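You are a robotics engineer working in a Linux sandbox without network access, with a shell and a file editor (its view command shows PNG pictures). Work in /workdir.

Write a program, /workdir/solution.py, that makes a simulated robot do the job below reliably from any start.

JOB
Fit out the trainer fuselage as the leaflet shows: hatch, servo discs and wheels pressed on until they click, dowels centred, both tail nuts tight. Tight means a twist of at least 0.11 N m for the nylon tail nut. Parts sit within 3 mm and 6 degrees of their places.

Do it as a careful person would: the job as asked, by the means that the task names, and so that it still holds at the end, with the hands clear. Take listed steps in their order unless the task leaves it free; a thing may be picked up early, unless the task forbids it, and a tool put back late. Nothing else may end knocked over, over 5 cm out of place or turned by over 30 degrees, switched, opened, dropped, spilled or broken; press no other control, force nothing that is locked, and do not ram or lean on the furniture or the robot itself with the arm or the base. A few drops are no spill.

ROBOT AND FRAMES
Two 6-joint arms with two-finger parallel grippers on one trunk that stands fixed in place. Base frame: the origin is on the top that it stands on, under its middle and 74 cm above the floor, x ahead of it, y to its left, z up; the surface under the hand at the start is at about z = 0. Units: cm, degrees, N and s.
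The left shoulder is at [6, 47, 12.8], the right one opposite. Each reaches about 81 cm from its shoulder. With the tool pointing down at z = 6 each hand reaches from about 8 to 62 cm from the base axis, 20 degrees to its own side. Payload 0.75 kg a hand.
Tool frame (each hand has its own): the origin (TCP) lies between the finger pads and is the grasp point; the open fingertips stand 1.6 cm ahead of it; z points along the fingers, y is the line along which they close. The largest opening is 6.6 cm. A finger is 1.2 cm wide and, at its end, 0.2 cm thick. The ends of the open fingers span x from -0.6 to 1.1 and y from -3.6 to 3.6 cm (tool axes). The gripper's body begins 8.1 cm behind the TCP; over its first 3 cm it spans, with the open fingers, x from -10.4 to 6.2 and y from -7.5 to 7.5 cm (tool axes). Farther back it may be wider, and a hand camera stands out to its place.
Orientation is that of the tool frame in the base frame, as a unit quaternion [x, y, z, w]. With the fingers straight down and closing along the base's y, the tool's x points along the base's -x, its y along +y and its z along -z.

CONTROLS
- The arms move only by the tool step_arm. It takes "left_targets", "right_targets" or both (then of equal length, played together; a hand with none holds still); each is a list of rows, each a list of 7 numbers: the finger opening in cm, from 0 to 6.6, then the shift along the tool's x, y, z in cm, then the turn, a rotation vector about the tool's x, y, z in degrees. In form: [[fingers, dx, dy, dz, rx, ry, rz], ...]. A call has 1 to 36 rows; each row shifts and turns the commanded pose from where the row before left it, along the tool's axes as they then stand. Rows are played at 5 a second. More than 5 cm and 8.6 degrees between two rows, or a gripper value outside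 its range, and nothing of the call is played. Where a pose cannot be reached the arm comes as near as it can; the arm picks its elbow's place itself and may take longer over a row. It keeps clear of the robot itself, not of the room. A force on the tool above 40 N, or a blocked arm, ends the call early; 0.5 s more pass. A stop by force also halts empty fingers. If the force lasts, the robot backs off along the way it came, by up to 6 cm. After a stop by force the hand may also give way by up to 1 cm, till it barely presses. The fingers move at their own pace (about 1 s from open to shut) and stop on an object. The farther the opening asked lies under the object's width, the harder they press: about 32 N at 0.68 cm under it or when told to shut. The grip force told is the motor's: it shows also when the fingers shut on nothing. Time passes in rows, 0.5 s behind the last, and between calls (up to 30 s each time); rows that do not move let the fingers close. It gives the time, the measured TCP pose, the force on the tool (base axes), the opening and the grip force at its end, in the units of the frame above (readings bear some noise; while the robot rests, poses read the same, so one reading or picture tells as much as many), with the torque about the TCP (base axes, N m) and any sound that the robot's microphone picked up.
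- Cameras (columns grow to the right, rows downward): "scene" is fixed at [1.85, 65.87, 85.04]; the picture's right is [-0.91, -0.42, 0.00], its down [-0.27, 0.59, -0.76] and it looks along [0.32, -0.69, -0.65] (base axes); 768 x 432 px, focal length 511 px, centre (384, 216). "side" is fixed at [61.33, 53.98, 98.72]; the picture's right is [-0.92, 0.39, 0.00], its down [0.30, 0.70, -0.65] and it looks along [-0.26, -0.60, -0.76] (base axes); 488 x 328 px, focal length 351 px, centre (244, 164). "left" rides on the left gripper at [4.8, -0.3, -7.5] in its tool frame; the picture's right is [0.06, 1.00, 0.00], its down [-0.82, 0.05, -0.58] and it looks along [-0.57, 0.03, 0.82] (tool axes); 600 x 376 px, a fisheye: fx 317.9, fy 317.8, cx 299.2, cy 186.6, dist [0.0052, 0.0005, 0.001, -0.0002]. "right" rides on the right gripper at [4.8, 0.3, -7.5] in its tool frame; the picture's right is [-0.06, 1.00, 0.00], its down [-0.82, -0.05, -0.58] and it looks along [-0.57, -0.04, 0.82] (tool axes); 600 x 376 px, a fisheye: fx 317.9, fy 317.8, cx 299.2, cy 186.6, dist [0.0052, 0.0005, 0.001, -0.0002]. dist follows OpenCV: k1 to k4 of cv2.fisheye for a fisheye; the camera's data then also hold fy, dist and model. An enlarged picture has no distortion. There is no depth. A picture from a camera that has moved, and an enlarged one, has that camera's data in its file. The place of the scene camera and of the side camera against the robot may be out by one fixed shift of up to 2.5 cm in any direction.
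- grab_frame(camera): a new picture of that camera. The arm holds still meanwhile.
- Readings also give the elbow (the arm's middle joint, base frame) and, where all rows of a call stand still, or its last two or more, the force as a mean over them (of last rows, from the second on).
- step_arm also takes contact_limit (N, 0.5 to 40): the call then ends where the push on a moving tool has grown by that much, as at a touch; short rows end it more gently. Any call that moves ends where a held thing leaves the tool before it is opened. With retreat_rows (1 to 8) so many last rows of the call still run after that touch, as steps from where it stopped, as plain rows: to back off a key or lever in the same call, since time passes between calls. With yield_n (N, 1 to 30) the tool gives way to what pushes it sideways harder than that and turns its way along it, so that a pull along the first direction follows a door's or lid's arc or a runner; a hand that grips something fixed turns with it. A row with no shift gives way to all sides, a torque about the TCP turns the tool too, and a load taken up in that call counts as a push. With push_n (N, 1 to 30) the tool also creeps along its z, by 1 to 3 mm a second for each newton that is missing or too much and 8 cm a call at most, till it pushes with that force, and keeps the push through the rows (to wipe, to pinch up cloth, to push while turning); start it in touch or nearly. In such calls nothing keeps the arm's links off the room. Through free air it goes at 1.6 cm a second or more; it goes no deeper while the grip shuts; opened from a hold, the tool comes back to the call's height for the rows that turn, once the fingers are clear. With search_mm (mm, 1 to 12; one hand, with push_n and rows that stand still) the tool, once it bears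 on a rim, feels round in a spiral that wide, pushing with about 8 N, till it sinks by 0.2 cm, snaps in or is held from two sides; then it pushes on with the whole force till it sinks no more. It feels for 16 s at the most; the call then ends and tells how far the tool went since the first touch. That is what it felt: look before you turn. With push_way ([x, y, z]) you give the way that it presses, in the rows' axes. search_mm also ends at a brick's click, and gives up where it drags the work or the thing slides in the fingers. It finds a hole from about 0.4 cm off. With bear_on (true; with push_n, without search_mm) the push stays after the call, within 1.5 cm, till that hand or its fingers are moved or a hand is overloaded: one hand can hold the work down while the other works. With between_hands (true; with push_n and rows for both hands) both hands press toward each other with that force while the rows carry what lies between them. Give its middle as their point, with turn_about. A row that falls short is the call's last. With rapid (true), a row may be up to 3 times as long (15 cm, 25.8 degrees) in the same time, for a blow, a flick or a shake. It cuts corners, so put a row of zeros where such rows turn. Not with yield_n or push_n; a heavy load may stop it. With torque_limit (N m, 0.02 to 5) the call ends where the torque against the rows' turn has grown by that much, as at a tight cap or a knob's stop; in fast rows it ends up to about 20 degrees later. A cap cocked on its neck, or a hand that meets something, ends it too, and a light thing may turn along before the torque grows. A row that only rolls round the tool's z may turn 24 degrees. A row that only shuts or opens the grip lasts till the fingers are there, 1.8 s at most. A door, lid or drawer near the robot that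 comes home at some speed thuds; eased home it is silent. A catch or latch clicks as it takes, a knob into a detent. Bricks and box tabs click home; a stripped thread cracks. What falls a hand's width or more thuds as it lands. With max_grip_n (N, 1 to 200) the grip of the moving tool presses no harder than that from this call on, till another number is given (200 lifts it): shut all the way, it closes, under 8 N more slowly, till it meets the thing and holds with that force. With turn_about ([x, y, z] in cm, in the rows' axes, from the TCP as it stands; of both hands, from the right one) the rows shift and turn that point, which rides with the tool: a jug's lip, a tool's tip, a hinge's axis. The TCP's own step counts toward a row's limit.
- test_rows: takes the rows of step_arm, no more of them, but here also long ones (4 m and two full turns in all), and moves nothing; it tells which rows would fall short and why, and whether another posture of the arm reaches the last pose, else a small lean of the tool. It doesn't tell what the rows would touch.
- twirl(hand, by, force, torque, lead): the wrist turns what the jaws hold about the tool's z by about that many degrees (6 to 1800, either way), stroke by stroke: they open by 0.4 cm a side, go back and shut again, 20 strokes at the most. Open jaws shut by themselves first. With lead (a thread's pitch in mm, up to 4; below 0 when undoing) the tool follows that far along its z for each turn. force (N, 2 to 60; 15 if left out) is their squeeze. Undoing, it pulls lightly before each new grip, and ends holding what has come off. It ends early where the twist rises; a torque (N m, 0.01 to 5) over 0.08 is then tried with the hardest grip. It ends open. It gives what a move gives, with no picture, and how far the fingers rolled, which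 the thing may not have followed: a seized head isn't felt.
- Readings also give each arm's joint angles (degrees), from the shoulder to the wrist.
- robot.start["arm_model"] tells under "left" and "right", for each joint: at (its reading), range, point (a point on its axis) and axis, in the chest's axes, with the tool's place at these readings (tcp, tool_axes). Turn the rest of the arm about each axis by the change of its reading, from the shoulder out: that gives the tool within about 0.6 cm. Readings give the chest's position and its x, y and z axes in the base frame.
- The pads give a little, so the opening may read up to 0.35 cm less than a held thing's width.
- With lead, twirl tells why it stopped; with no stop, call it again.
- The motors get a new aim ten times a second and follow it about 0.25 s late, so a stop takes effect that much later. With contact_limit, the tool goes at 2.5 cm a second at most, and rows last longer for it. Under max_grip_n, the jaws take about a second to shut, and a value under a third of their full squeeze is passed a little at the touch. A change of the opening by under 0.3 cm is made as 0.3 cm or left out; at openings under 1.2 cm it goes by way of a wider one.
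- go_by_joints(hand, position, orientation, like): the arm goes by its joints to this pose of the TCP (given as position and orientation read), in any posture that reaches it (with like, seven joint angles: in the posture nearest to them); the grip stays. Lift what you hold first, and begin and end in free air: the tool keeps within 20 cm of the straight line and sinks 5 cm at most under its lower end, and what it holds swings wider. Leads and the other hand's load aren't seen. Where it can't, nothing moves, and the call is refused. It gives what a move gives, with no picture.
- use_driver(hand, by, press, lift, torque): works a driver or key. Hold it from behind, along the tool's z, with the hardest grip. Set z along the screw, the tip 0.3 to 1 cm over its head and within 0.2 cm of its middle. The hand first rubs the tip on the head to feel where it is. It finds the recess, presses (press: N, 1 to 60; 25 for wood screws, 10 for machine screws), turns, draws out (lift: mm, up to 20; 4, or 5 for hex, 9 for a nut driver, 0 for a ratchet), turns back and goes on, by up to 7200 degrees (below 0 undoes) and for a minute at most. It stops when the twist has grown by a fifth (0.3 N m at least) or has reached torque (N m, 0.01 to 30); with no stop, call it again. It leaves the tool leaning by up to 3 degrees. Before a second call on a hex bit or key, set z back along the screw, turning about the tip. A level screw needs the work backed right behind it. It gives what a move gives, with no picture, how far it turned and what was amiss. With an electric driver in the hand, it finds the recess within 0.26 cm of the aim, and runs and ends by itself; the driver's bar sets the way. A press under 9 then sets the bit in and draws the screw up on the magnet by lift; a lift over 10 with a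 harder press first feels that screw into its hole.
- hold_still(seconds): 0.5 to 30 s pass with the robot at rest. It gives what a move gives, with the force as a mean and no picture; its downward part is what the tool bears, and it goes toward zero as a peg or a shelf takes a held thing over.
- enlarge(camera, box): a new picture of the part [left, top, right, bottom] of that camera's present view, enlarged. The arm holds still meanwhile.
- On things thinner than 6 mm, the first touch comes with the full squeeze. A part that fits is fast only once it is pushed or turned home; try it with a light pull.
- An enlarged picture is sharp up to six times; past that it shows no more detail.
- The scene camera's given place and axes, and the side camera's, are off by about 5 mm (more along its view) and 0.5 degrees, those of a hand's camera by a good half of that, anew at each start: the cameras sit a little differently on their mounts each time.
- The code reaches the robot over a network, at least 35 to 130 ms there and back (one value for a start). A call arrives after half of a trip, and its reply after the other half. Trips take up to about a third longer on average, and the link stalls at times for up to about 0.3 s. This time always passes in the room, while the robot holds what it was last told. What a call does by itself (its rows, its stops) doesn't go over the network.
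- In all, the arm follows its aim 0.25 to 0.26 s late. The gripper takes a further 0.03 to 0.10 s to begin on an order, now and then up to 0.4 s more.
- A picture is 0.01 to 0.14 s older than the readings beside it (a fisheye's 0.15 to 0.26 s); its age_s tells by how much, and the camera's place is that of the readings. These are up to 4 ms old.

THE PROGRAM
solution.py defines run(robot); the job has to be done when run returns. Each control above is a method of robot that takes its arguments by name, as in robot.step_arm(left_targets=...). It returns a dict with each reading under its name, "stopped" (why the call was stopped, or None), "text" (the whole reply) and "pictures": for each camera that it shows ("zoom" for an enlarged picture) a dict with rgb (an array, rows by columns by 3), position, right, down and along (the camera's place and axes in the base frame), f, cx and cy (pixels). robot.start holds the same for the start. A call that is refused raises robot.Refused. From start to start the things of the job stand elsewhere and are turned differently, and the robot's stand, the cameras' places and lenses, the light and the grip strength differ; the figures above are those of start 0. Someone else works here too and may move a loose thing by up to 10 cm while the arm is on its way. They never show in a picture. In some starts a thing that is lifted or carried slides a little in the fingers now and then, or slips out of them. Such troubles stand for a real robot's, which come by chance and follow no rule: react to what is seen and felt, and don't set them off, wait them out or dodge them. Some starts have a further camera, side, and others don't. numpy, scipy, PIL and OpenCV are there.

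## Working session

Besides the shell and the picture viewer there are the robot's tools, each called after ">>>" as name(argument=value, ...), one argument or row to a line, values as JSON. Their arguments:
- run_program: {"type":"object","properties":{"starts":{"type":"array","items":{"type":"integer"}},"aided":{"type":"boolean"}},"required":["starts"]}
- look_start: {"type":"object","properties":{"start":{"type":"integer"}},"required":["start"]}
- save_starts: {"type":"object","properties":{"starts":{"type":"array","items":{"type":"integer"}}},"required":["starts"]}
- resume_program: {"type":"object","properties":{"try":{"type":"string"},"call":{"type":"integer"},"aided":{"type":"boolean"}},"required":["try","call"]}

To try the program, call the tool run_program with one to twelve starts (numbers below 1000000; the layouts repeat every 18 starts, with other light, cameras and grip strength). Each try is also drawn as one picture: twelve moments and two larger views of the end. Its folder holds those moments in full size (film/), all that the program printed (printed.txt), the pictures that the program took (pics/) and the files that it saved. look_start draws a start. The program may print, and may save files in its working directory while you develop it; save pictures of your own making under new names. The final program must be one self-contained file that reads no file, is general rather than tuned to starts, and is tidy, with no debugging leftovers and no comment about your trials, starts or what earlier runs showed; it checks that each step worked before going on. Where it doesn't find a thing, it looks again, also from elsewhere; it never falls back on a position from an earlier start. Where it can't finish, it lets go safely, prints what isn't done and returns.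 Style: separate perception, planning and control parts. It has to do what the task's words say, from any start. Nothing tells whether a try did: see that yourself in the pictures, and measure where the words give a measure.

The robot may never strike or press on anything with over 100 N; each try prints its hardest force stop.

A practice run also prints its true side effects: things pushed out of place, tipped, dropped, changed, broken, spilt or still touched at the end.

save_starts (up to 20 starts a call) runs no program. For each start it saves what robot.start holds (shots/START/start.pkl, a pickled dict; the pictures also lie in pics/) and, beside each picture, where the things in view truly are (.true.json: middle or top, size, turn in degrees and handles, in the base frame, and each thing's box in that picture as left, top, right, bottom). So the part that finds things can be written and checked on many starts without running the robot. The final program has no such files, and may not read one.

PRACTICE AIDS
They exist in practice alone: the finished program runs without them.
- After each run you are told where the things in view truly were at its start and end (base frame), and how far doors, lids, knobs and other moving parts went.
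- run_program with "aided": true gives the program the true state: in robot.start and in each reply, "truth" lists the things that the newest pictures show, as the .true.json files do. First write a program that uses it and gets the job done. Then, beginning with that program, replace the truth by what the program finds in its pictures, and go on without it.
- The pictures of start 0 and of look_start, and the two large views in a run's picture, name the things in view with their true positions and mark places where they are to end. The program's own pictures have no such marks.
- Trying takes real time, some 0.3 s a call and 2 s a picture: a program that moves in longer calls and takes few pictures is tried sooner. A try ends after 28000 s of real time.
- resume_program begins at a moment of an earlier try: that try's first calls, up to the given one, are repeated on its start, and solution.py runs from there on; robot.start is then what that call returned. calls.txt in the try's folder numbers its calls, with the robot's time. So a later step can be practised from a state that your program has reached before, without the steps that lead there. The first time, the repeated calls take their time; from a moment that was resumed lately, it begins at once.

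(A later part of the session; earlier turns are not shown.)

```bash
cd /workdir && cat dev/common.py dev/lab.py dev/parts.py dev/fing.py body.py montage.py; cat dev/err3.py
```

```text
import sys,glob,pickle,time
from PIL import Image
for f in ['10_geometry','20_solids','30_shapes','40_fit','50_arm']: exec(open(f'/workdir/src/{f}.py').read())
np.set_printoptions(precision=2,suppress=True,linewidth=220)
def draw(pic,solids,others=(),col=(255,0,255),img=None,count=900):
    img=pic.rgb.copy() if img is None else img
    o=Outline(pic,list(solids)+placed(others,np.eye(4),False),count)
    for p,k in zip(o.pixels,o.known):
        x,y=np.rint(p).astype(int); img[y,x]=col if k else (0,255,255)
    return img
def sheet(ims,out,cols=3,scale=1,rot=True):
    import os
    if os.path.exists(out): os.remove(out)
    ims=[np.ascontiguousarray(i[::-1,::-1]) if rot else i for i in ims]
    h=max(i.shape[0] for i in ims); w=max(i.shape[1] for i in ims); rows=(len(ims)+cols-1)//cols
    M=np.zeros((rows*h,cols*w,3),np.uint8)
    for k,i in enumerate(ims): M[k//cols*h:k//cols*h+i.shape[0],k%cols*w:k%cols*w+i.shape[1]]=i
    if scale!=1: M=cv2.resize(M,None,fx=scale,fy=scale,interpolation=cv2.INTER_AREA)
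    Image.fromarray(M).save(out)
class NS(dict):
    __getattr__=dict.__getitem__
def bundle(build,P,sig,pics,poses,widths,pose_doubt=(1,3),others=None,prior_poses=None,verbose=True):
    "poses: camera<-model for each picture (list of lists of pictures allowed)"
    P=NS(P); P0=dict(P); names=[n for n in P if sig.get(n,sig['*'])>0]; sg=np.array([sig.get(n,sig['*']) for n in names]); poses=list(poses)
    for width in widths:
        sol=build(P); base=[s.points for s in sol]; off=np.r_[0,np.cumsum([len(b) for b in base])]; B=np.vstack(base)
        D=np.array([(np.vstack([s.points for s in build(NS({**P,n:P[n]+1e-4}))])-B)/1e-4 for n in names])
        A=[];E=[];W=[]
        for k,(pl,T) in enumerate(zip(pics,poses)):
            pl=pl if isinstance(pl,list) else [pl]; Js=[];es=[];ws=[]
            for pic in pl:
                o=Outline(pic,placed(sol,T)+(placed(others[k],np.eye(4),False) if others else []),1500)
                if len(o.points)<5: continue
                d=D[:,off[o.source[:,0]]+o.source[:,1]]*(1-o.share)[:,None]+D[:,off[o.source[:,0]]+o.source[:,2]]*o.share[:,None]
                Jp=np.einsum('nij,ij->in',d,o.gradient()@T[:3,:3]); sc=1 if width<4 else 2
                Js.append(np.c_[Jp,o.jacobian()]); es.append(Evidence(o,int(3*width/sc+3),sc)); ws.append(o.weight)
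            ev=es[0]; ev.offsets,ev.scores=np.vstack([e.offsets for e in es]),np.vstack([e.scores for e in es])
            A.append(np.vstack(Js)); E.append(ev); W.append(np.concatenate(ws))
        n=len(names); N=n+6*len(pics); x=np.zeros(N)
        for it in range(6):
            H=np.zeros((N,N)); g=np.zeros(N); H[:n,:n]=np.diag(1/sg**2); g[:n]=np.array([P0[m]-P[m] for m in names])/sg**2; q=[]
            for k in range(len(pics)):
                ix=np.r_[np.arange(n),n+6*k+np.arange(6)]
                offs,mer=E[k].match(A[k]@x[ix],np.full(len(A[k]),width)); w=W[k]*mer/(width**2+1)
                H[np.ix_(ix,ix)]+=A[k].T@(A[k]*w[:,None]); g[ix]+=A[k].T@(w*offs)
                if prior_poses:
                    I=np.linalg.inv(prior_poses[k][1]); H[np.ix_(ix[n:],ix[n:])]+=I; g[ix[n:]]+=I@pose_twist(prior_poses[k][0]@inverse(poses[k]))
                else: H[ix[n:],ix[n:]]+=1/np.diag(doubt(*pose_doubt))
                q.append(mer@W[k]/W[k].sum())
            x=np.linalg.solve(H,g)
        for m,d in zip(names,x): P[m]+=d
        poses=[twist_pose(x[n+6*k:n+6*k+6])@T for k,T in enumerate(poses)]
    sd=np.sqrt(np.diag(np.linalg.inv(H)))
    if verbose:
        print('quality',np.array(q)); print(', '.join(f'{m}={P[m]:.3f}'+(f'(±{s:.2f})' if s>0.02 else '') for m,s in zip(names,sd)))
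    return P,poses
import pickle,time
np.set_printoptions(precision=2,suppress=True,linewidth=220)
def rtool(r,h): return pose(r[h+'_position'],Rotation.from_quat(r[h+'_orientation']).as_matrix())
class Lab:
    def __init__(s,robot,h,log):
        s.r,s.h,s.log=robot,h,log; s.K=Kinematics(robot.start,h); s.last=robot.start; s.T=rtool(s.last,h); s.g=s.last[h+'_gripper_width']
    def play(s,Ts,**kw):
        rows=[]
        for T in Ts:
            d=inverse(s.T)@T; rows.append([s.g,*d[:3,3],*np.degrees(turn_vector(d))]); s.T=T
        while rows:
            s.last=r=s.r.step_arm(**{s.h+'_targets':rows[:36]},**kw); rows=rows[36:]
            if r['stopped'] or 'out of reach' in r['text']: print('STOP',r['stopped'],r['text'][:200]); s.T=rtool(r,s.h); break
        return r
    def line(s,T,step=3,turn=7):
        n=int(max(np.linalg.norm(T[:3,3]-s.T[:3,3])/step,angle_between(s.T,T)/turn))+1
        return [blend(s.T,T,k/n) for k in range(1,n+1)]
    def go(s,T,**kw): return s.play(s.line(T)+[T],**kw)
    def snap(s,box,tag=''):
        p=s.r.enlarge(camera=s.h,box=[int(b) for b in box])['pictures']['zoom']
        s.log.append(dict(kind='pic',hand=s.h,box=box,tag=tag,pic=p,T=s.T,r={k:v for k,v in s.last.items() if k!='pictures'})); return p
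def save(x,name='log.pkl'): pickle.dump(x,open(name,'wb'))
exec(open('/workdir/dev/common.py').read())
def servo(p):
    return [box(2,2*p.l,(0,p.h),'blue',p.r), box(2*p.fw,5.4,(p.f0,p.f1),'blue'), rod(p.br,'z',(0,p.y),(p.h-.1,p.bh),'blue'),
            turned([(p.sr,p.bh),(p.sr,4.12),(p.sr-.06,4.2)],'z',(0,p.y),'brass',sides=12)]
def disc(p):
    return [turned([(1.2-p.c,p.z0),(1.2,p.z0+p.c),(1.2,p.z1-p.c),(1.2-p.c,p.z1)],'z',(0,0),'white',sides=32), rod(p.hr,'z',(0,0),(0,p.z0),'white'),
            turned([(p.sr,p.z1),(p.sr*.8,p.top)],'z',(0,0),'steel',sides=16)]
def nut(p): return [rod(p.r,'z',(0,0),(0,p.h),'black'), rod(p.hr,'z',(0,0),(p.h-.1,p.h+.004),'hole',sides=16)]
def pack(p): return [box(3,2*p.l,(0,p.h),'yellow',p.r)]
def receiver(p): return [box(2.8,2*p.l,(0,p.h),'slate',p.r),box(2*p.a,2*p.b,(p.h-.1,p.h+p.t),'white')]
def tailplane(p):
    o=[(p.x0,0)]+[(x,s*y) for s in(1,-1) for x,y in((p.x1,p.y1),(p.x2,13),(p.x3,13),(p.x4,p.y4))]
    S=[prism(o,'z',(0,.6),'white')]
    for s in(1,-1):
        S.append(prism([(p.a0,s*p.b0),(p.a1,s*p.b1),(p.a2,s*p.b1),(p.a3,s*p.b0)],'z',(.5,.604),'red'))
        S.append(rod(p.hr,'z',(0,s*p.hy),(.5,.604),'hole',sides=16))
    return S
def tank(p):
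    return [box(2*p.l,4,(0,3.8),'cream',p.r),rod(p.cr,'x',(0,p.cz),(p.l,p.l+p.cl),'black'),prism([(p.t0,0),(p.t1,p.tw),(p.t1,-p.tw)],'z',(3.7,3.804),'red')]+[rod(p.pr,'x',(s*p.py,p.pz),(p.l,p.pl),'brass',sides=8) for s in(1,-1)]
def hatch(p):
    return [box(12.4,2*p.w,(p.z0,p.z1),'red',p.r),box((p.kx-p.kl,p.kx+p.kl),2*p.kw,(p.z1-.1,p.top),'white',p.kr),box(10.8,6.9,(0,p.z0),'ply',traced=False)]
def fin(p):
    o=[(p.x0,p.t),(p.x1,p.z1),(p.x2,11.2),(p.x3,11.2),(p.x4,p.z4),(p.x5,p.t)]
    return [box((p.b0,p.b1),9,(0,p.t),'ply'),prism(o,'y',2*p.w,'red'),box((p.s0,p.s1),2*p.w+.008,(p.sz0,p.sz1),'white')]+[rod(p.hr,'z',(0,s*p.hy),(0.1,p.t+.004),'hole',sides=16) for s in(1,-1)]
def wheel(p,T=np.eye(4)):
    prof=[(p.R-p.a+p.a*np.cos(t),p.w*np.sin(t)) for t in np.radians(np.arange(-90,91,22.5))]
    return [Solid(apply(T,s.points),s.colour) for s in [turned(prof,'y',(0,0),'black',sides=24),rod(p.hr,'y',(0,0),2*p.w+.01,'lining'),rod(p.r,'y',(0,0),2*p.w+.02,'hole',sides=12)]]
def wheels(p):
    return wheel(p,shift(p.d,0,p.z))+wheel(p,shift(-p.d,0,p.z))+[box(2*p.bl,2*p.bw,(0,p.bz),'rack')]
def dowels(p):
    S=[turned([(.22,-5.8),(.3,-5.68),(.3,5.68),(.22,5.8)],'y',(s*p.d,p.z),'beech',sides=12) for s in(1,-1)]+[box(2*p.bw,2*p.bl,(0,p.bz),'rack')]
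    for s in(1,-1):
        S.append(box(2*p.bw,(s*p.y0,s*p.bl),(0,p.z-.3),'rack'))
        for a,b in((-p.bw,-p.d-.35),(-p.d+.35,p.d-.35),(p.d+.35,p.bw)): S.append(box((a,b),(s*p.y0,s*p.bl),(0,p.z1),'rack'))
    return S
M={
'servo':(servo,dict(l=2,h=3.6,r=.1,fw=.9,f0=2.6,f1=2.85,br=.75,y=1,bh=3.75,sr=.22),(24.6,-38.7,0,89)),
'disc':(disc,dict(c=.07,z0=.4,z1=.8,hr=.6,sr=.3,top=.9),(30.9,-39.3,0,0)),
'nut':(nut,dict(r=.88,h=1.1,hr=.23),(33.5,-54.9,0,0)),
'pack':(pack,dict(l=2.6,h=2.8,r=.3),(27.3,-24.6,0,73)),
'receiver':(receiver,dict(l=2.25,h=1.8,r=.15,a=1.05,b=1.85,t=.004),(31.6,-19,0,79)),
'tailplane':(tailplane,dict(x0=4.3,x1=1.8,y1=12,x2=.8,x3=-2.3,x4=-3.3,y4=12,a0=2.2,a1=1.7,a2=-3.1,a3=-3.1,b0=8.8,b1=11.5,hr=.25,hy=3.3),(25.3+.5*.17,-65.3-.5,1.8,80)),
'tank':(tank,dict(l=4.2,r=.5,cr=.85,cz=2.1,cl=.5,t0=2.6,t1=1.2,tw=.85,pr=.15,py=.4,pz=2.2,pl=5.6),(38.7+.08,19-.7,0,97)),
'hatch':(hatch,dict(w=4,z0=.5,z1=.9,r=.1,kx=0,kl=1.6,kw=.7,top=2.2,kr=.3),(30.8,5.4,0,96)),
'fin':(fin,dict(x0=4.4,x1=.5,z1=10.2,x2=-.6,x3=-2.9,x4=-4,z4=10,x5=-4,t=.4,b0=-1.9,b1=1.9,w=.25,s0=-3.5,s1=1.2,sz0=6,sz1=7.4,hr=.25,hy=3.3),(61.1,17.4,0,58)),
'dowel':(dowels,dict(d=1.6,z=1.9,bw=2.8,bl=4.2,bz=.3,y0=3.2,z1=1.9),(29.75,-7.8,0,85)),
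'wheels':(wheels,dict(R=2.8,a=1,w=.95,hr=1.5,r=.22,d=4.6,z=3.1,bl=8,bw=1.8,bz=.3),(16.5,19.5,0,100)),
}
if __name__=='__main__':
    LL=[l for l in pickle.load(open('runs/007_start0/log.pkl','rb')) if l['kind']=='pic' and l['box']]
    ims=[]; out={}
    for name in sys.argv[1:]:
        build,P,(x,y,z,a)=M[name]; pics=[Picture(l['pic']) for l in LL if l['tag']==name]; poses=[]; pri=[]
        for pic in pics:
            g=inverse(pic.camera)@shift(x,y,z)@spin('z',a); cov=doubt(.6,2.5)+(doubt([1.5,1.5,0],[0,0,15],g) if name=='wheels' else 0)
            t=time.time(); r=fit([pic],build(NS(P)),g,cov); poses.append(r.pose); pri.append((g,cov)); print(name,round(r.quality,2),r.count,round(r.surprise,1),round(time.time()-t,2))
        P,poses=bundle(build,P,{'*':.15,'t':0 if name=='receiver' else .1},pics,poses,[10,8,6,5,4,3,2,1.5,1,1] if name in('fin','tailplane','wheels','dowel') else [6,5,4,3,2,1.5,1,1],prior_poses=pri)
        ims+=[draw(p,placed(build(P),T),count=300) for p,T in zip(pics,poses)][:3]
        pickle.dump((dict(P),poses),open(f'dev/{name}.pkl','wb'))
    sheet(ims,'v/a.png',6,.53)
exec(open('/workdir/dev/grip.py').read().split("if __name__")[0])
def fingers(p,w):
    S=[]
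    for s in(1,-1):
        pts=[(p.a0,p.i0,1.6),(p.a1,p.i0,1.6),(p.a0,p.o0,1.6),(p.a1,p.o0,1.6),(p.b0,p.i1,-3.2),(p.b1,p.i2,-3.2),(p.b2,p.o1,-3.2),(p.b3,p.o2,-3.2)]
        S.append(Solid([(x,s*(y+w/2),z) for x,y,z in pts],'black'))
        b=[(x,y,z) for x,y,z in pts[4:]]+[(p.c0,p.i3,-5),(p.c0,2.7,-5),(p.c1,p.i4,p.z1),(p.c1,p.o3,p.z1),(p.c2,p.i4,-5.2),(p.c2,2.7,-5.2),(-2,.45,-8),(2,.45,-8),(-2,2.7,-8),(2,2.7,-8)]
        S.append(Solid([(x,s*(y+w/2),z) for x,y,z in b],'black'))
    return S
P=NS(a0=-.05,a1=.95,i0=0,o0=.2,b0=-2.1,b1=1.9,b2=-2.1,b3=1.9,i1=.28,i2=.28,o1=2.3,o2=2.3,c0=-2.7,i3=.4,c1=2.8,i4=.8,z1=-4.2,o3=2.6,c2=2.95)
V=[]
for l in pickle.load(open('runs/008_start0/log.pkl','rb')):
    if l['kind']=='pic' and l['tag']=='finger' and l['box']: V.append((Picture(l['pic']),inverse(mount(l['hand'])),l['r'][l['hand']+'_gripper_width'],int(l['hand']=='left'),0 if l['box'][0] else 1))
names=list(P); n=len(names); poses=[v[1] for v in V]; X=np.zeros(n+12); P0=dict(P)
for width in[8,6,5,4,3,2,1.5,1,1]:
    A=[];E=[];W=[]
    for pic,T0,w,k,wide in V:
        T=twist_pose(X[n+6*k:n+6*k+6])@T0; sol=fingers(P,w); base=[s.points for s in sol]; off=np.r_[0,np.cumsum([len(b) for b in base])]; B=np.vstack(base)
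        D=np.array([(np.vstack([s.points for s in fingers(NS({**P,m:P[m]+1e-4}),w)])-B)/1e-4 for m in names])
        o=Outline(pic,placed(sol,T),600)
        d=D[:,off[o.source[:,0]]+o.source[:,1]]*(1-o.share)[:,None]+D[:,off[o.source[:,0]]+o.source[:,2]]*o.share[:,None]
        J=np.zeros((len(o.points),n+12)); J[:,:n]=np.einsum('nij,ij->in',d,o.gradient()@T[:3,:3]); J[:,n+6*k:n+6*k+6]=o.jacobian()
        A.append(J); E.append(Evidence(o,int(3*width+3),1)); W.append(o.weight*o.known*(.3 if wide else 1))
    sg=np.r_[[.2]*n,[.04]*3,[.002]*3,[.04]*3,[.002]*3]; x=np.zeros(n+12)
    for it in range(5):
        H=np.diag(1/sg**2); g=-X/sg**2; q=[]
        for a,e,w0 in zip(A,E,W):
            offs,mer=e.match(a@x,np.full(len(a),width)); w=w0*mer/(width**2+1)/20; H+=a.T@(a*w[:,None]); g+=a.T@(w*offs); q.append(mer@w0/w0.sum())
        x=np.linalg.solve(H,g)
    X+=x
    for m,d in zip(names,X): P[m]=P0[m]+d
print(np.array(q)); print({m:round(float(v),3) for m,v in P.items()},X[n:].round(3))
sheet([draw(pic,placed(fingers(P,w),twist_pose(X[n+6*k:n+6*k+6])@T)) for pic,T,w,k,_ in [V[i] for i in(0,1,7,11,13,16,19,21)]],'v/a.png',4,.8,rot=False)
def run(robot):
    log=[]
    a=Lab(robot,'right',log); b=Lab(robot,'left',log)
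    def at(h,x,y,z,t=0,s=0):
        az=np.degrees(np.arctan2(y-h.K.shoulder[1],x-h.K.shoulder[0])); return shift(x,y,z)@spin('z',az)@spin('y',180-t)@spin('z',s)
    for h,views in ((b,[(30,32,29,0,0),(45,27,29,12,0),(38,10,29,15,0),(26,8,29,0,0),(30,35,29,0,0)]),(a,[(25,-20,29,0,0),(39,-18,29,10,0),(41,-44,29,8,0),(27,-48,29,0,0)])):
        for v in views:
            h.go(at(h,*v))
            if v[1]!=35: h.snap([95,0,505,10],'survey')
    save(log)
import sys
from PIL import Image
def montage(files, out, cols=3, scale=1.0, rot=0):
    import os
    if os.path.exists(out): os.remove(out)
    ims=[Image.open(f).convert('RGB').rotate(rot,expand=True) for f in files]
    ims=[i.resize((int(i.width*scale),int(i.height*scale)),Image.LANCZOS) for i in ims]
    w=max(i.width for i in ims); h=max(i.height for i in ims)
    rows=(len(ims)+cols-1)//cols
    M=Image.new('RGB',(w*cols,h*rows))
    for k,i in enumerate(ims): M.paste(i,((k%cols)*w,(k//cols)*h))
    M.save(out)
if __name__=='__main__':
    montage(sys.argv[5:], sys.argv[1], int(sys.argv[2]), float(sys.argv[3]), int(sys.argv[4]))
exec(open('/workdir/dev/common.py').read()); exec(open('/workdir/dev/lab.py').read())
s=pickle.load(open('shots/0/start.pkl','rb'))
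K={h:Kinematics(s,h) for h in('left','right')}
def feats(d,use):
    k=K[d['h']]; q=k.solve(d['T']); fr=k.frames(q); ax=[f[:3,'xyz'.index(a)] for f,a in zip(fr,'zyyzyz')]
    tw=[np.r_[np.cross(f[:3,3],a),a]*np.pi/180 for f,a in zip(fr,ax)]
    masses=[(1,0.8,[0,0,20.6]),(2,0.32,[0,0,10.6]),(2,0.41,[0,0,25]),(4,.115,[0,0,4.7]),(5,.25,[0,0,10.9]),(5,.42,[-3.4,0,9.4]),(5,.17,[0,0,15.4])]
    tau=[sum(m*9.81*np.cross(apply(fr[l],p)-fr[j][:3,3],-UP)@ax[j] for l,m,p in masses if l>=j)/100 for j in range(6)]
    F={}
    for j in range(6):
        F[f'o{j}']=(tw[j],3)
        if j and 'flex' in use: F[f'f{j}']=(tw[j]*tau[j],3)
        if j and 'sign' in use: F[f's{j}']=(tw[j]*np.tanh(tau[j]/0.05),1)
        if 'gain' in use: F[f'g{j}']=(tw[j]*q[j]/57,1)
        if 'sin' in use: F[f'sin{j}']=(tw[j]*np.sin(np.radians(q[j])),1); F[f'cos{j}']=(tw[j]*np.cos(np.radians(q[j])),1)
        if 'lag' in use: F[f'l{j}']=(tw[j]*np.tanh((k.solve(d['cmd'])-q)[j]/.1),1)
    A=adjoint(d['T'])
    for j in range(6): F[f'm{j}']=(A[:,j]*(1 if j<3 else np.pi/180),.3 if j<3 else .4)
    if 'base' in use:
        A=adjoint(pose(k.shoulder))
        for j in range(5): F[f'b{j}']=(A[:,j]*(1 if j<3 else np.pi/180),.3)
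    if 'len' in use:
        for j,(a,b) in enumerate(((1,2),(2,3))): F[f'L{j}']=(np.r_[unit(fr[b][:3,3]-fr[a][:3,3]),0,0,0],.2)
    return F,q,tau
def solve(D,use,show=True):
    names=list(feats(D[0],use)[0]); n=len(names); x=np.zeros(2*n+3); sg=np.r_[[feats(D[0],use)[0][m][1] for m in names]*2,3,3,3]
    FF=[np.array([v[0] for v in feats(d,use)[0].values()]).T for d in D]
    for it in range(5):
        W=shift(43.5+x[-3],2.9+x[-2])@spin('z',90+x[-1]); H=np.diag(1/sg**2); g=-x/sg**2; R=[]
        for d,B in zip(D,FF):
            o=0 if d['h']=='right' else n; T=d['T']; Ai=adjoint(inverse(T))
            Tt=T@twist_pose(Ai@B@x[o:o+n]); Ttrue=W@inverse(d['pose'])@inverse(d['C'])@T
            r=pose_twist(inverse(Tt)@Ttrue); J=np.zeros((6,len(x))); J[:,o:o+n]=Ai@B; J[:,-3:]=-(Ai@adjoint(pose(W[:3,3])))[:,[0,1,5]]*[1,1,np.pi/180]
            I=np.linalg.inv(carried(d['cov'],inverse(T)@d['C'])*4+doubt(.05,.1)); w=1/(1+r@I@r/20) if it>1 else 1
            H+=w*J.T@I@J; g+=w*J.T@I@r; R.append(r*[1,1,1,57.3,57.3,57.3])
        x+=np.linalg.solve(H,g)
    R=np.array(R); sd=np.sqrt(np.diag(np.linalg.inv(H)))
    print(use,'rms',np.sqrt((R**2).mean(0)).round(3),'med',np.median(abs(R),0).round(3),'fus',x[-3:])
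    if show:
        for o in(0,n): print('   ',' '.join(f'{m}={v:.2f}'+(f'±{e:.1f}' if e>.15 else '') for m,v,e in zip(names,x[o:],sd[o:])))
    return R
if __name__=='__main__':
  for run in ('010_start0','010_start18'):
    D=pickle.load(open(f'dev/{run}.pkl','rb'))
    for use in ([],['flex'],['flex','sign'],['flex','base'],['flex','len'],['flex','gain'],['flex','lag'],['flex','sin'],['flex','sign','base','len','gain','lag']): solve(D,use,len(use) in(1,2,6))
```

View /workdir/start0/pics/000_scene.png

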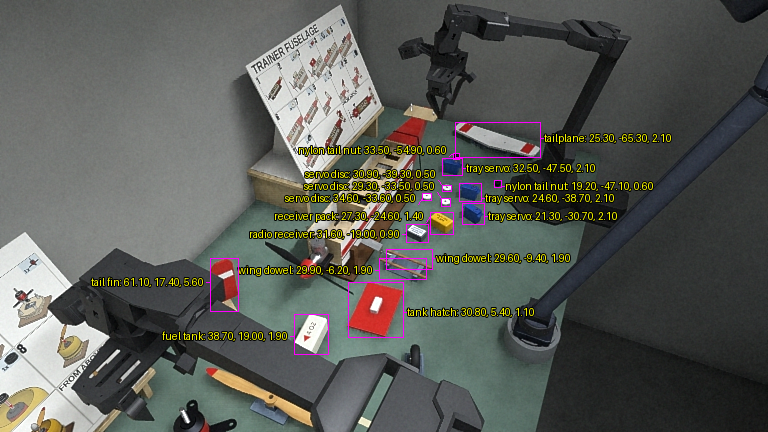

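View /workdir/start0/pics/000_side.png

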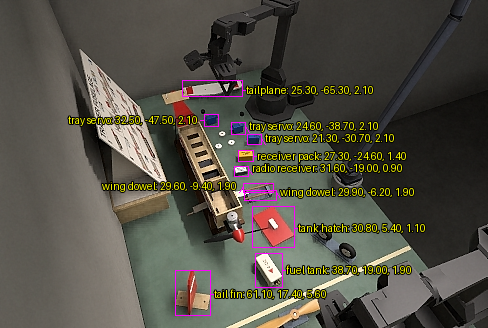

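```bash
cd /workdir && python3 -c "
import pickle
for n in 'servo disc nut pack receiver tailplane tank hatch fin dowel wheels'.split():
    P,_=pickle.load(open(f'dev/{n}.pkl','rb')); print(n,{k:round(float(v),2) for k,v in P.items()})
"; cat dev/grip.py; ls runs; ls v; cat shots/0/pics/000_scene.true.json | head -50
```

```text
servo {'l': 2.0, 'h': 3.61, 'r': 0.15, 'fw': 0.95, 'f0': 2.64, 'f1': 2.83, 'br': 0.79, 'y': 0.99, 'bh': 3.79, 'sr': 0.27}
disc {'c': 0.04, 'z0': 0.38, 'z1': 0.84, 'hr': 0.6, 'sr': 0.3, 'top': 0.92}
nut {'r': 0.9, 'h': 1.08, 'hr': 0.24}
pack {'l': 2.6, 'h': 2.8, 'r': 0.37}
receiver {'l': 2.25, 'h': 1.9, 'r': 0.18, 'a': 1.1, 'b': 1.9, 't': 0.0}
tailplane {'x0': 4.3, 'x1': 2.1, 'y1': 12.0, 'x2': 0.88, 'x3': -2.5, 'x4': -3.31, 'y4': 12.19, 'a0': 1.98, 'a1': 1.97, 'a2': -3.19, 'a3': -3.2, 'b0': 8.61, 'b1': 11.4, 'hr': 0.26, 'hy': 3.25}
tank {'l': 4.3, 'r': 0.62, 'cr': 0.87, 'cz': 2.38, 'cl': 0.5, 't0': 2.41, 't1': 1.01, 'tw': 0.8, 'pr': 0.16, 'py': 0.4, 'pz': 2.35, 'pl': 5.66}
hatch {'w': 4.0, 'z0': 0.45, 'z1': 0.96, 'r': 0.18, 'kx': -0.11, 'kl': 1.7, 'kw': 0.79, 'top': 2.2, 'kr': 0.26}
fin {'x0': 4.49, 'x1': 0.21, 'z1': 10.34, 'x2': -0.83, 'x3': -3.24, 'x4': -4.08, 'z4': 9.96, 'x5': -3.51, 't': 0.03, 'b0': -1.66, 'b1': 2.44, 'w': 0.27, 's0': -3.59, 's1': 0.92, 'sz0': 6.62, 'sz1': 8.09, 'hr': 0.15, 'hy': 3.35}
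dowel {'d': 1.61, 'z': 1.59, 'bw': 2.52, 'bl': 4.02, 'bz': 0.01, 'y0': 3.01, 'z1': 1.44}
wheels {'R': 2.87, 'a': 0.65, 'w': 0.9, 'hr': 1.54, 'r': 0.26, 'd': 4.47, 'z': 2.89, 'bl': 7.5, 'bw': 1.9, 'bz': 0.01}
exec(open('/workdir/dev/common.py').read()); exec(open('/workdir/dev/lab.py').read())
s=pickle.load(open('shots/0/start.pkl','rb'))
K={h:Kinematics(s,h) for h in('left','right')}
OFF={'right':[.97,.13,-.3,-3.09,-1.0,2.13],'left':[-.18,-.1,-.2,.05,-2.12,.55]}
MNT={'right':[-.14,-.39,.15,.06,.27,.04],'left':[-.02,0,.4,.02,.18,0]}
def true_tool(r,h):
    T=rtool(r,h); q=K[h].solve(T); return K[h].tool(q+OFF[h])@inverse(K[h].tool(q))@T
def mount(h): return twist_pose(np.r_[MNT[h][:3],np.radians(MNT[h][3:])])@inverse(rtool(s,h))@Picture(s['pictures'][h]).camera
L=pickle.load(open('runs/011_start0/log.pkl','rb'))
def view(l):
    p=Picture(l['pic']); return p,inverse(true_tool(l['r'],'left')@mount('left'))@true_tool(l['other'],'right')
def rect(l,axis,c,u0,u1,z0,z1,res):
    p,T=view(l); u,z=np.meshgrid(np.arange(u0,u1,1/res),np.arange(z0,z1,1/res))
    P=np.stack([u,c+0*u,z] if axis=='x' else [c+0*u,u,z],-1)
    im=cv2.remap((255*(p.rgb/255.)**.55).astype(np.uint8),p.project(apply(T,P)).astype(np.float32),None,cv2.INTER_CUBIC)
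    ov=im.copy()
    for a in range(int(u0),int(u1)+1): cv2.line(ov,(int((a-u0)*res),0),(int((a-u0)*res),9999),(0,255,255) if a%5 else (255,0,0),1); cv2.putText(im,str(a),(int((a-u0)*res),12),0,.4,(255,255,0))
    for a in range(int(z0),int(z1)+1): cv2.line(ov,(0,int((a-z0)*res)),(9999,int((a-z0)*res)),(0,255,255) if a%5 else (255,0,0),1); cv2.putText(im,str(a),(0,int((a-z0)*res)),0,.4,(255,255,0))
    return cv2.addWeighted(im,.75,ov,.25,0)
if __name__=='__main__':
    G=[l for l in L if l['tag']=='grip']; Z=[l for l in L if l['tag']=='tips']
    print([inverse(view(l)[1])[:3,3] for l in G[:8]])
    sheet([rect(G[4],'x',0,-12,8,-24,3,32),rect(G[6],'y',0,-10,10,-24,3,32),rect(G[2],'y',-8,-10,10,-24,3,32),
           rect(Z[4],'x',4*np.sign(inverse(view(G[4])[1])[1,3]),-4,4,-7,3,80),rect(Z[6],'y',0,-1,7,-7,3,80),rect(Z[9],'y',0,-4,4,-7,3,80)],'v/a.png',3,rot=False)
002_start0
003_start0
004_start0
005_start0
006_start0
007_start0
008_start0
009_start0
010_start0
010_start18
011_start0
012_start3
013_start0
013_start1
013_start2
013_start3
013_start4
013_start5
013_start6
013_start7
013_start8
014_start10
014_start11
014_start12
014_start13
014_start14
014_start15
014_start16
014_start17
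014_start9
a.png
b.png
{"time_s": 0.0, "things": [{"name": "fuel tank", "centre": [38.7, 19.0, 1.9], "size": [9.8, 4.0, 3.8], "yaw": -83.0, "tilt": 0, "foot_top_z": [0.0, 3.8], "box": [294, 314, 328, 354]}, {"name": "receiver pack", "centre": [27.3, -24.6, 1.4], "size": [3.0, 5.2, 2.8], "yaw": -107.0, "tilt": 0, "foot_top_z": [0.0, 2.8], "box": [430, 212, 453, 234]}, {"name": "radio receiver", "centre": [31.6, -19.0, 0.9], "size": [2.8, 4.5, 1.8], "yaw": -101.0, "tilt": 0, "foot_top_z": [0.0, 1.8], "box": [406, 224, 428, 242]}, {"name": "tray servo", "centre": [21.3, -30.7, 2.1], "size": [2.0, 5.4, 4.2], "yaw": -113.0, "tilt": 0, "foot_top_z": [0.0, 4.2], "box": [462, 203, 484, 224]}, {"name": "tray servo", "centre": [24.6, -38.7, 2.1], "size": [2.0, 5.4, 4.2], "yaw": -91.0, "tilt": 0, "foot_top_z": [0.0, 4.2], "box": [459, 183, 481, 201]}, {"name": "tray servo", "centre": [32.5, -47.5, 2.1], "size": [2.0, 5.4, 4.2], "yaw": -87.0, "tilt": 0, "foot_top_z": [0.0, 4.2], "box": [442, 158, 462, 175]}, {"name": "wing dowel", "centre": [29.9, -6.2, 1.9], "size": [0.6, 11.6, 0.6], "yaw": -95.0, "tilt": 13, "foot_top_z": [1.5, 2.3], "box": [379, 258, 426, 279]}, {"name": "wing dowel", "centre": [29.6, -9.4, 1.9], "size": [0.6, 11.6, 0.6], "yaw": -95.0, "tilt": 13, "foot_top_z": [1.5, 2.3], "box": [386, 249, 432, 269]}, {"name": "tailplane", "centre": [25.3, -65.3, 2.1], "size": [7.6, 26.0, 0.6], "yaw": -100.0, "tilt": 0, "foot_top_z": [1.8, 2.4], "box": [455, 122, 540, 157]}, {"name": "tail fin", "centre": [61.1, 17.4, 5.6], "size": [8.4, 9.0, 11.2], "yaw": -122.0, "tilt": 0, "foot_top_z": [0.0, 11.2], "box": [210, 258, 238, 311]}, {"name": "tank hatch", "centre": [30.8, 5.4, 1.1], "size": [12.4, 8.0, 2.2], "yaw": -84.0, "tilt": 0, "foot_top_z": [0.0, 2.2], "box": [348, 282, 403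, 337]}, {"name": "servo disc", "centre": [29.3, -33.5, 0.5], "size": [2.4, 2.4, 0.9], "yaw": -83.0, "tilt": 0, "foot_top_z": [0.0, 0.9], "box": [441, 198, 450, 206]}, {"name": "servo disc", "centre": [34.6, -33.6, 0.5], "size": [2.4, 2.4, 0.9], "yaw": -89.0, "tilt": 0, "foot_top_z": [0.0, 0.9], "box": [422, 193, 431, 200]}, {"name": "servo disc", "centre": [30.9, -39.3, 0.5], "size": [2.4, 2.4, 0.9], "yaw": -101.0, "tilt": 0, "foot_top_z": [0.0, 0.9], "box": [442, 185, 451, 191]}, {"name": "nylon tail nut", "centre": [33.5, -54.9, 0.6], "size": [1.8, 1.8, 1.1], "yaw": -64.0, "tilt": 0, "foot_top_z": [0.0, 1.1], "box": [453, 153, 459, 159]}, {"name": "nylon tail nut", "centre": [19.2, -47.1, 0.6], "size": [1.8, 1.8, 1.1], "yaw": -58.0, "tilt": 0, "foot_top_z": [0.0, 1.1], "box": [494, 180, 501, 187]}]}
```

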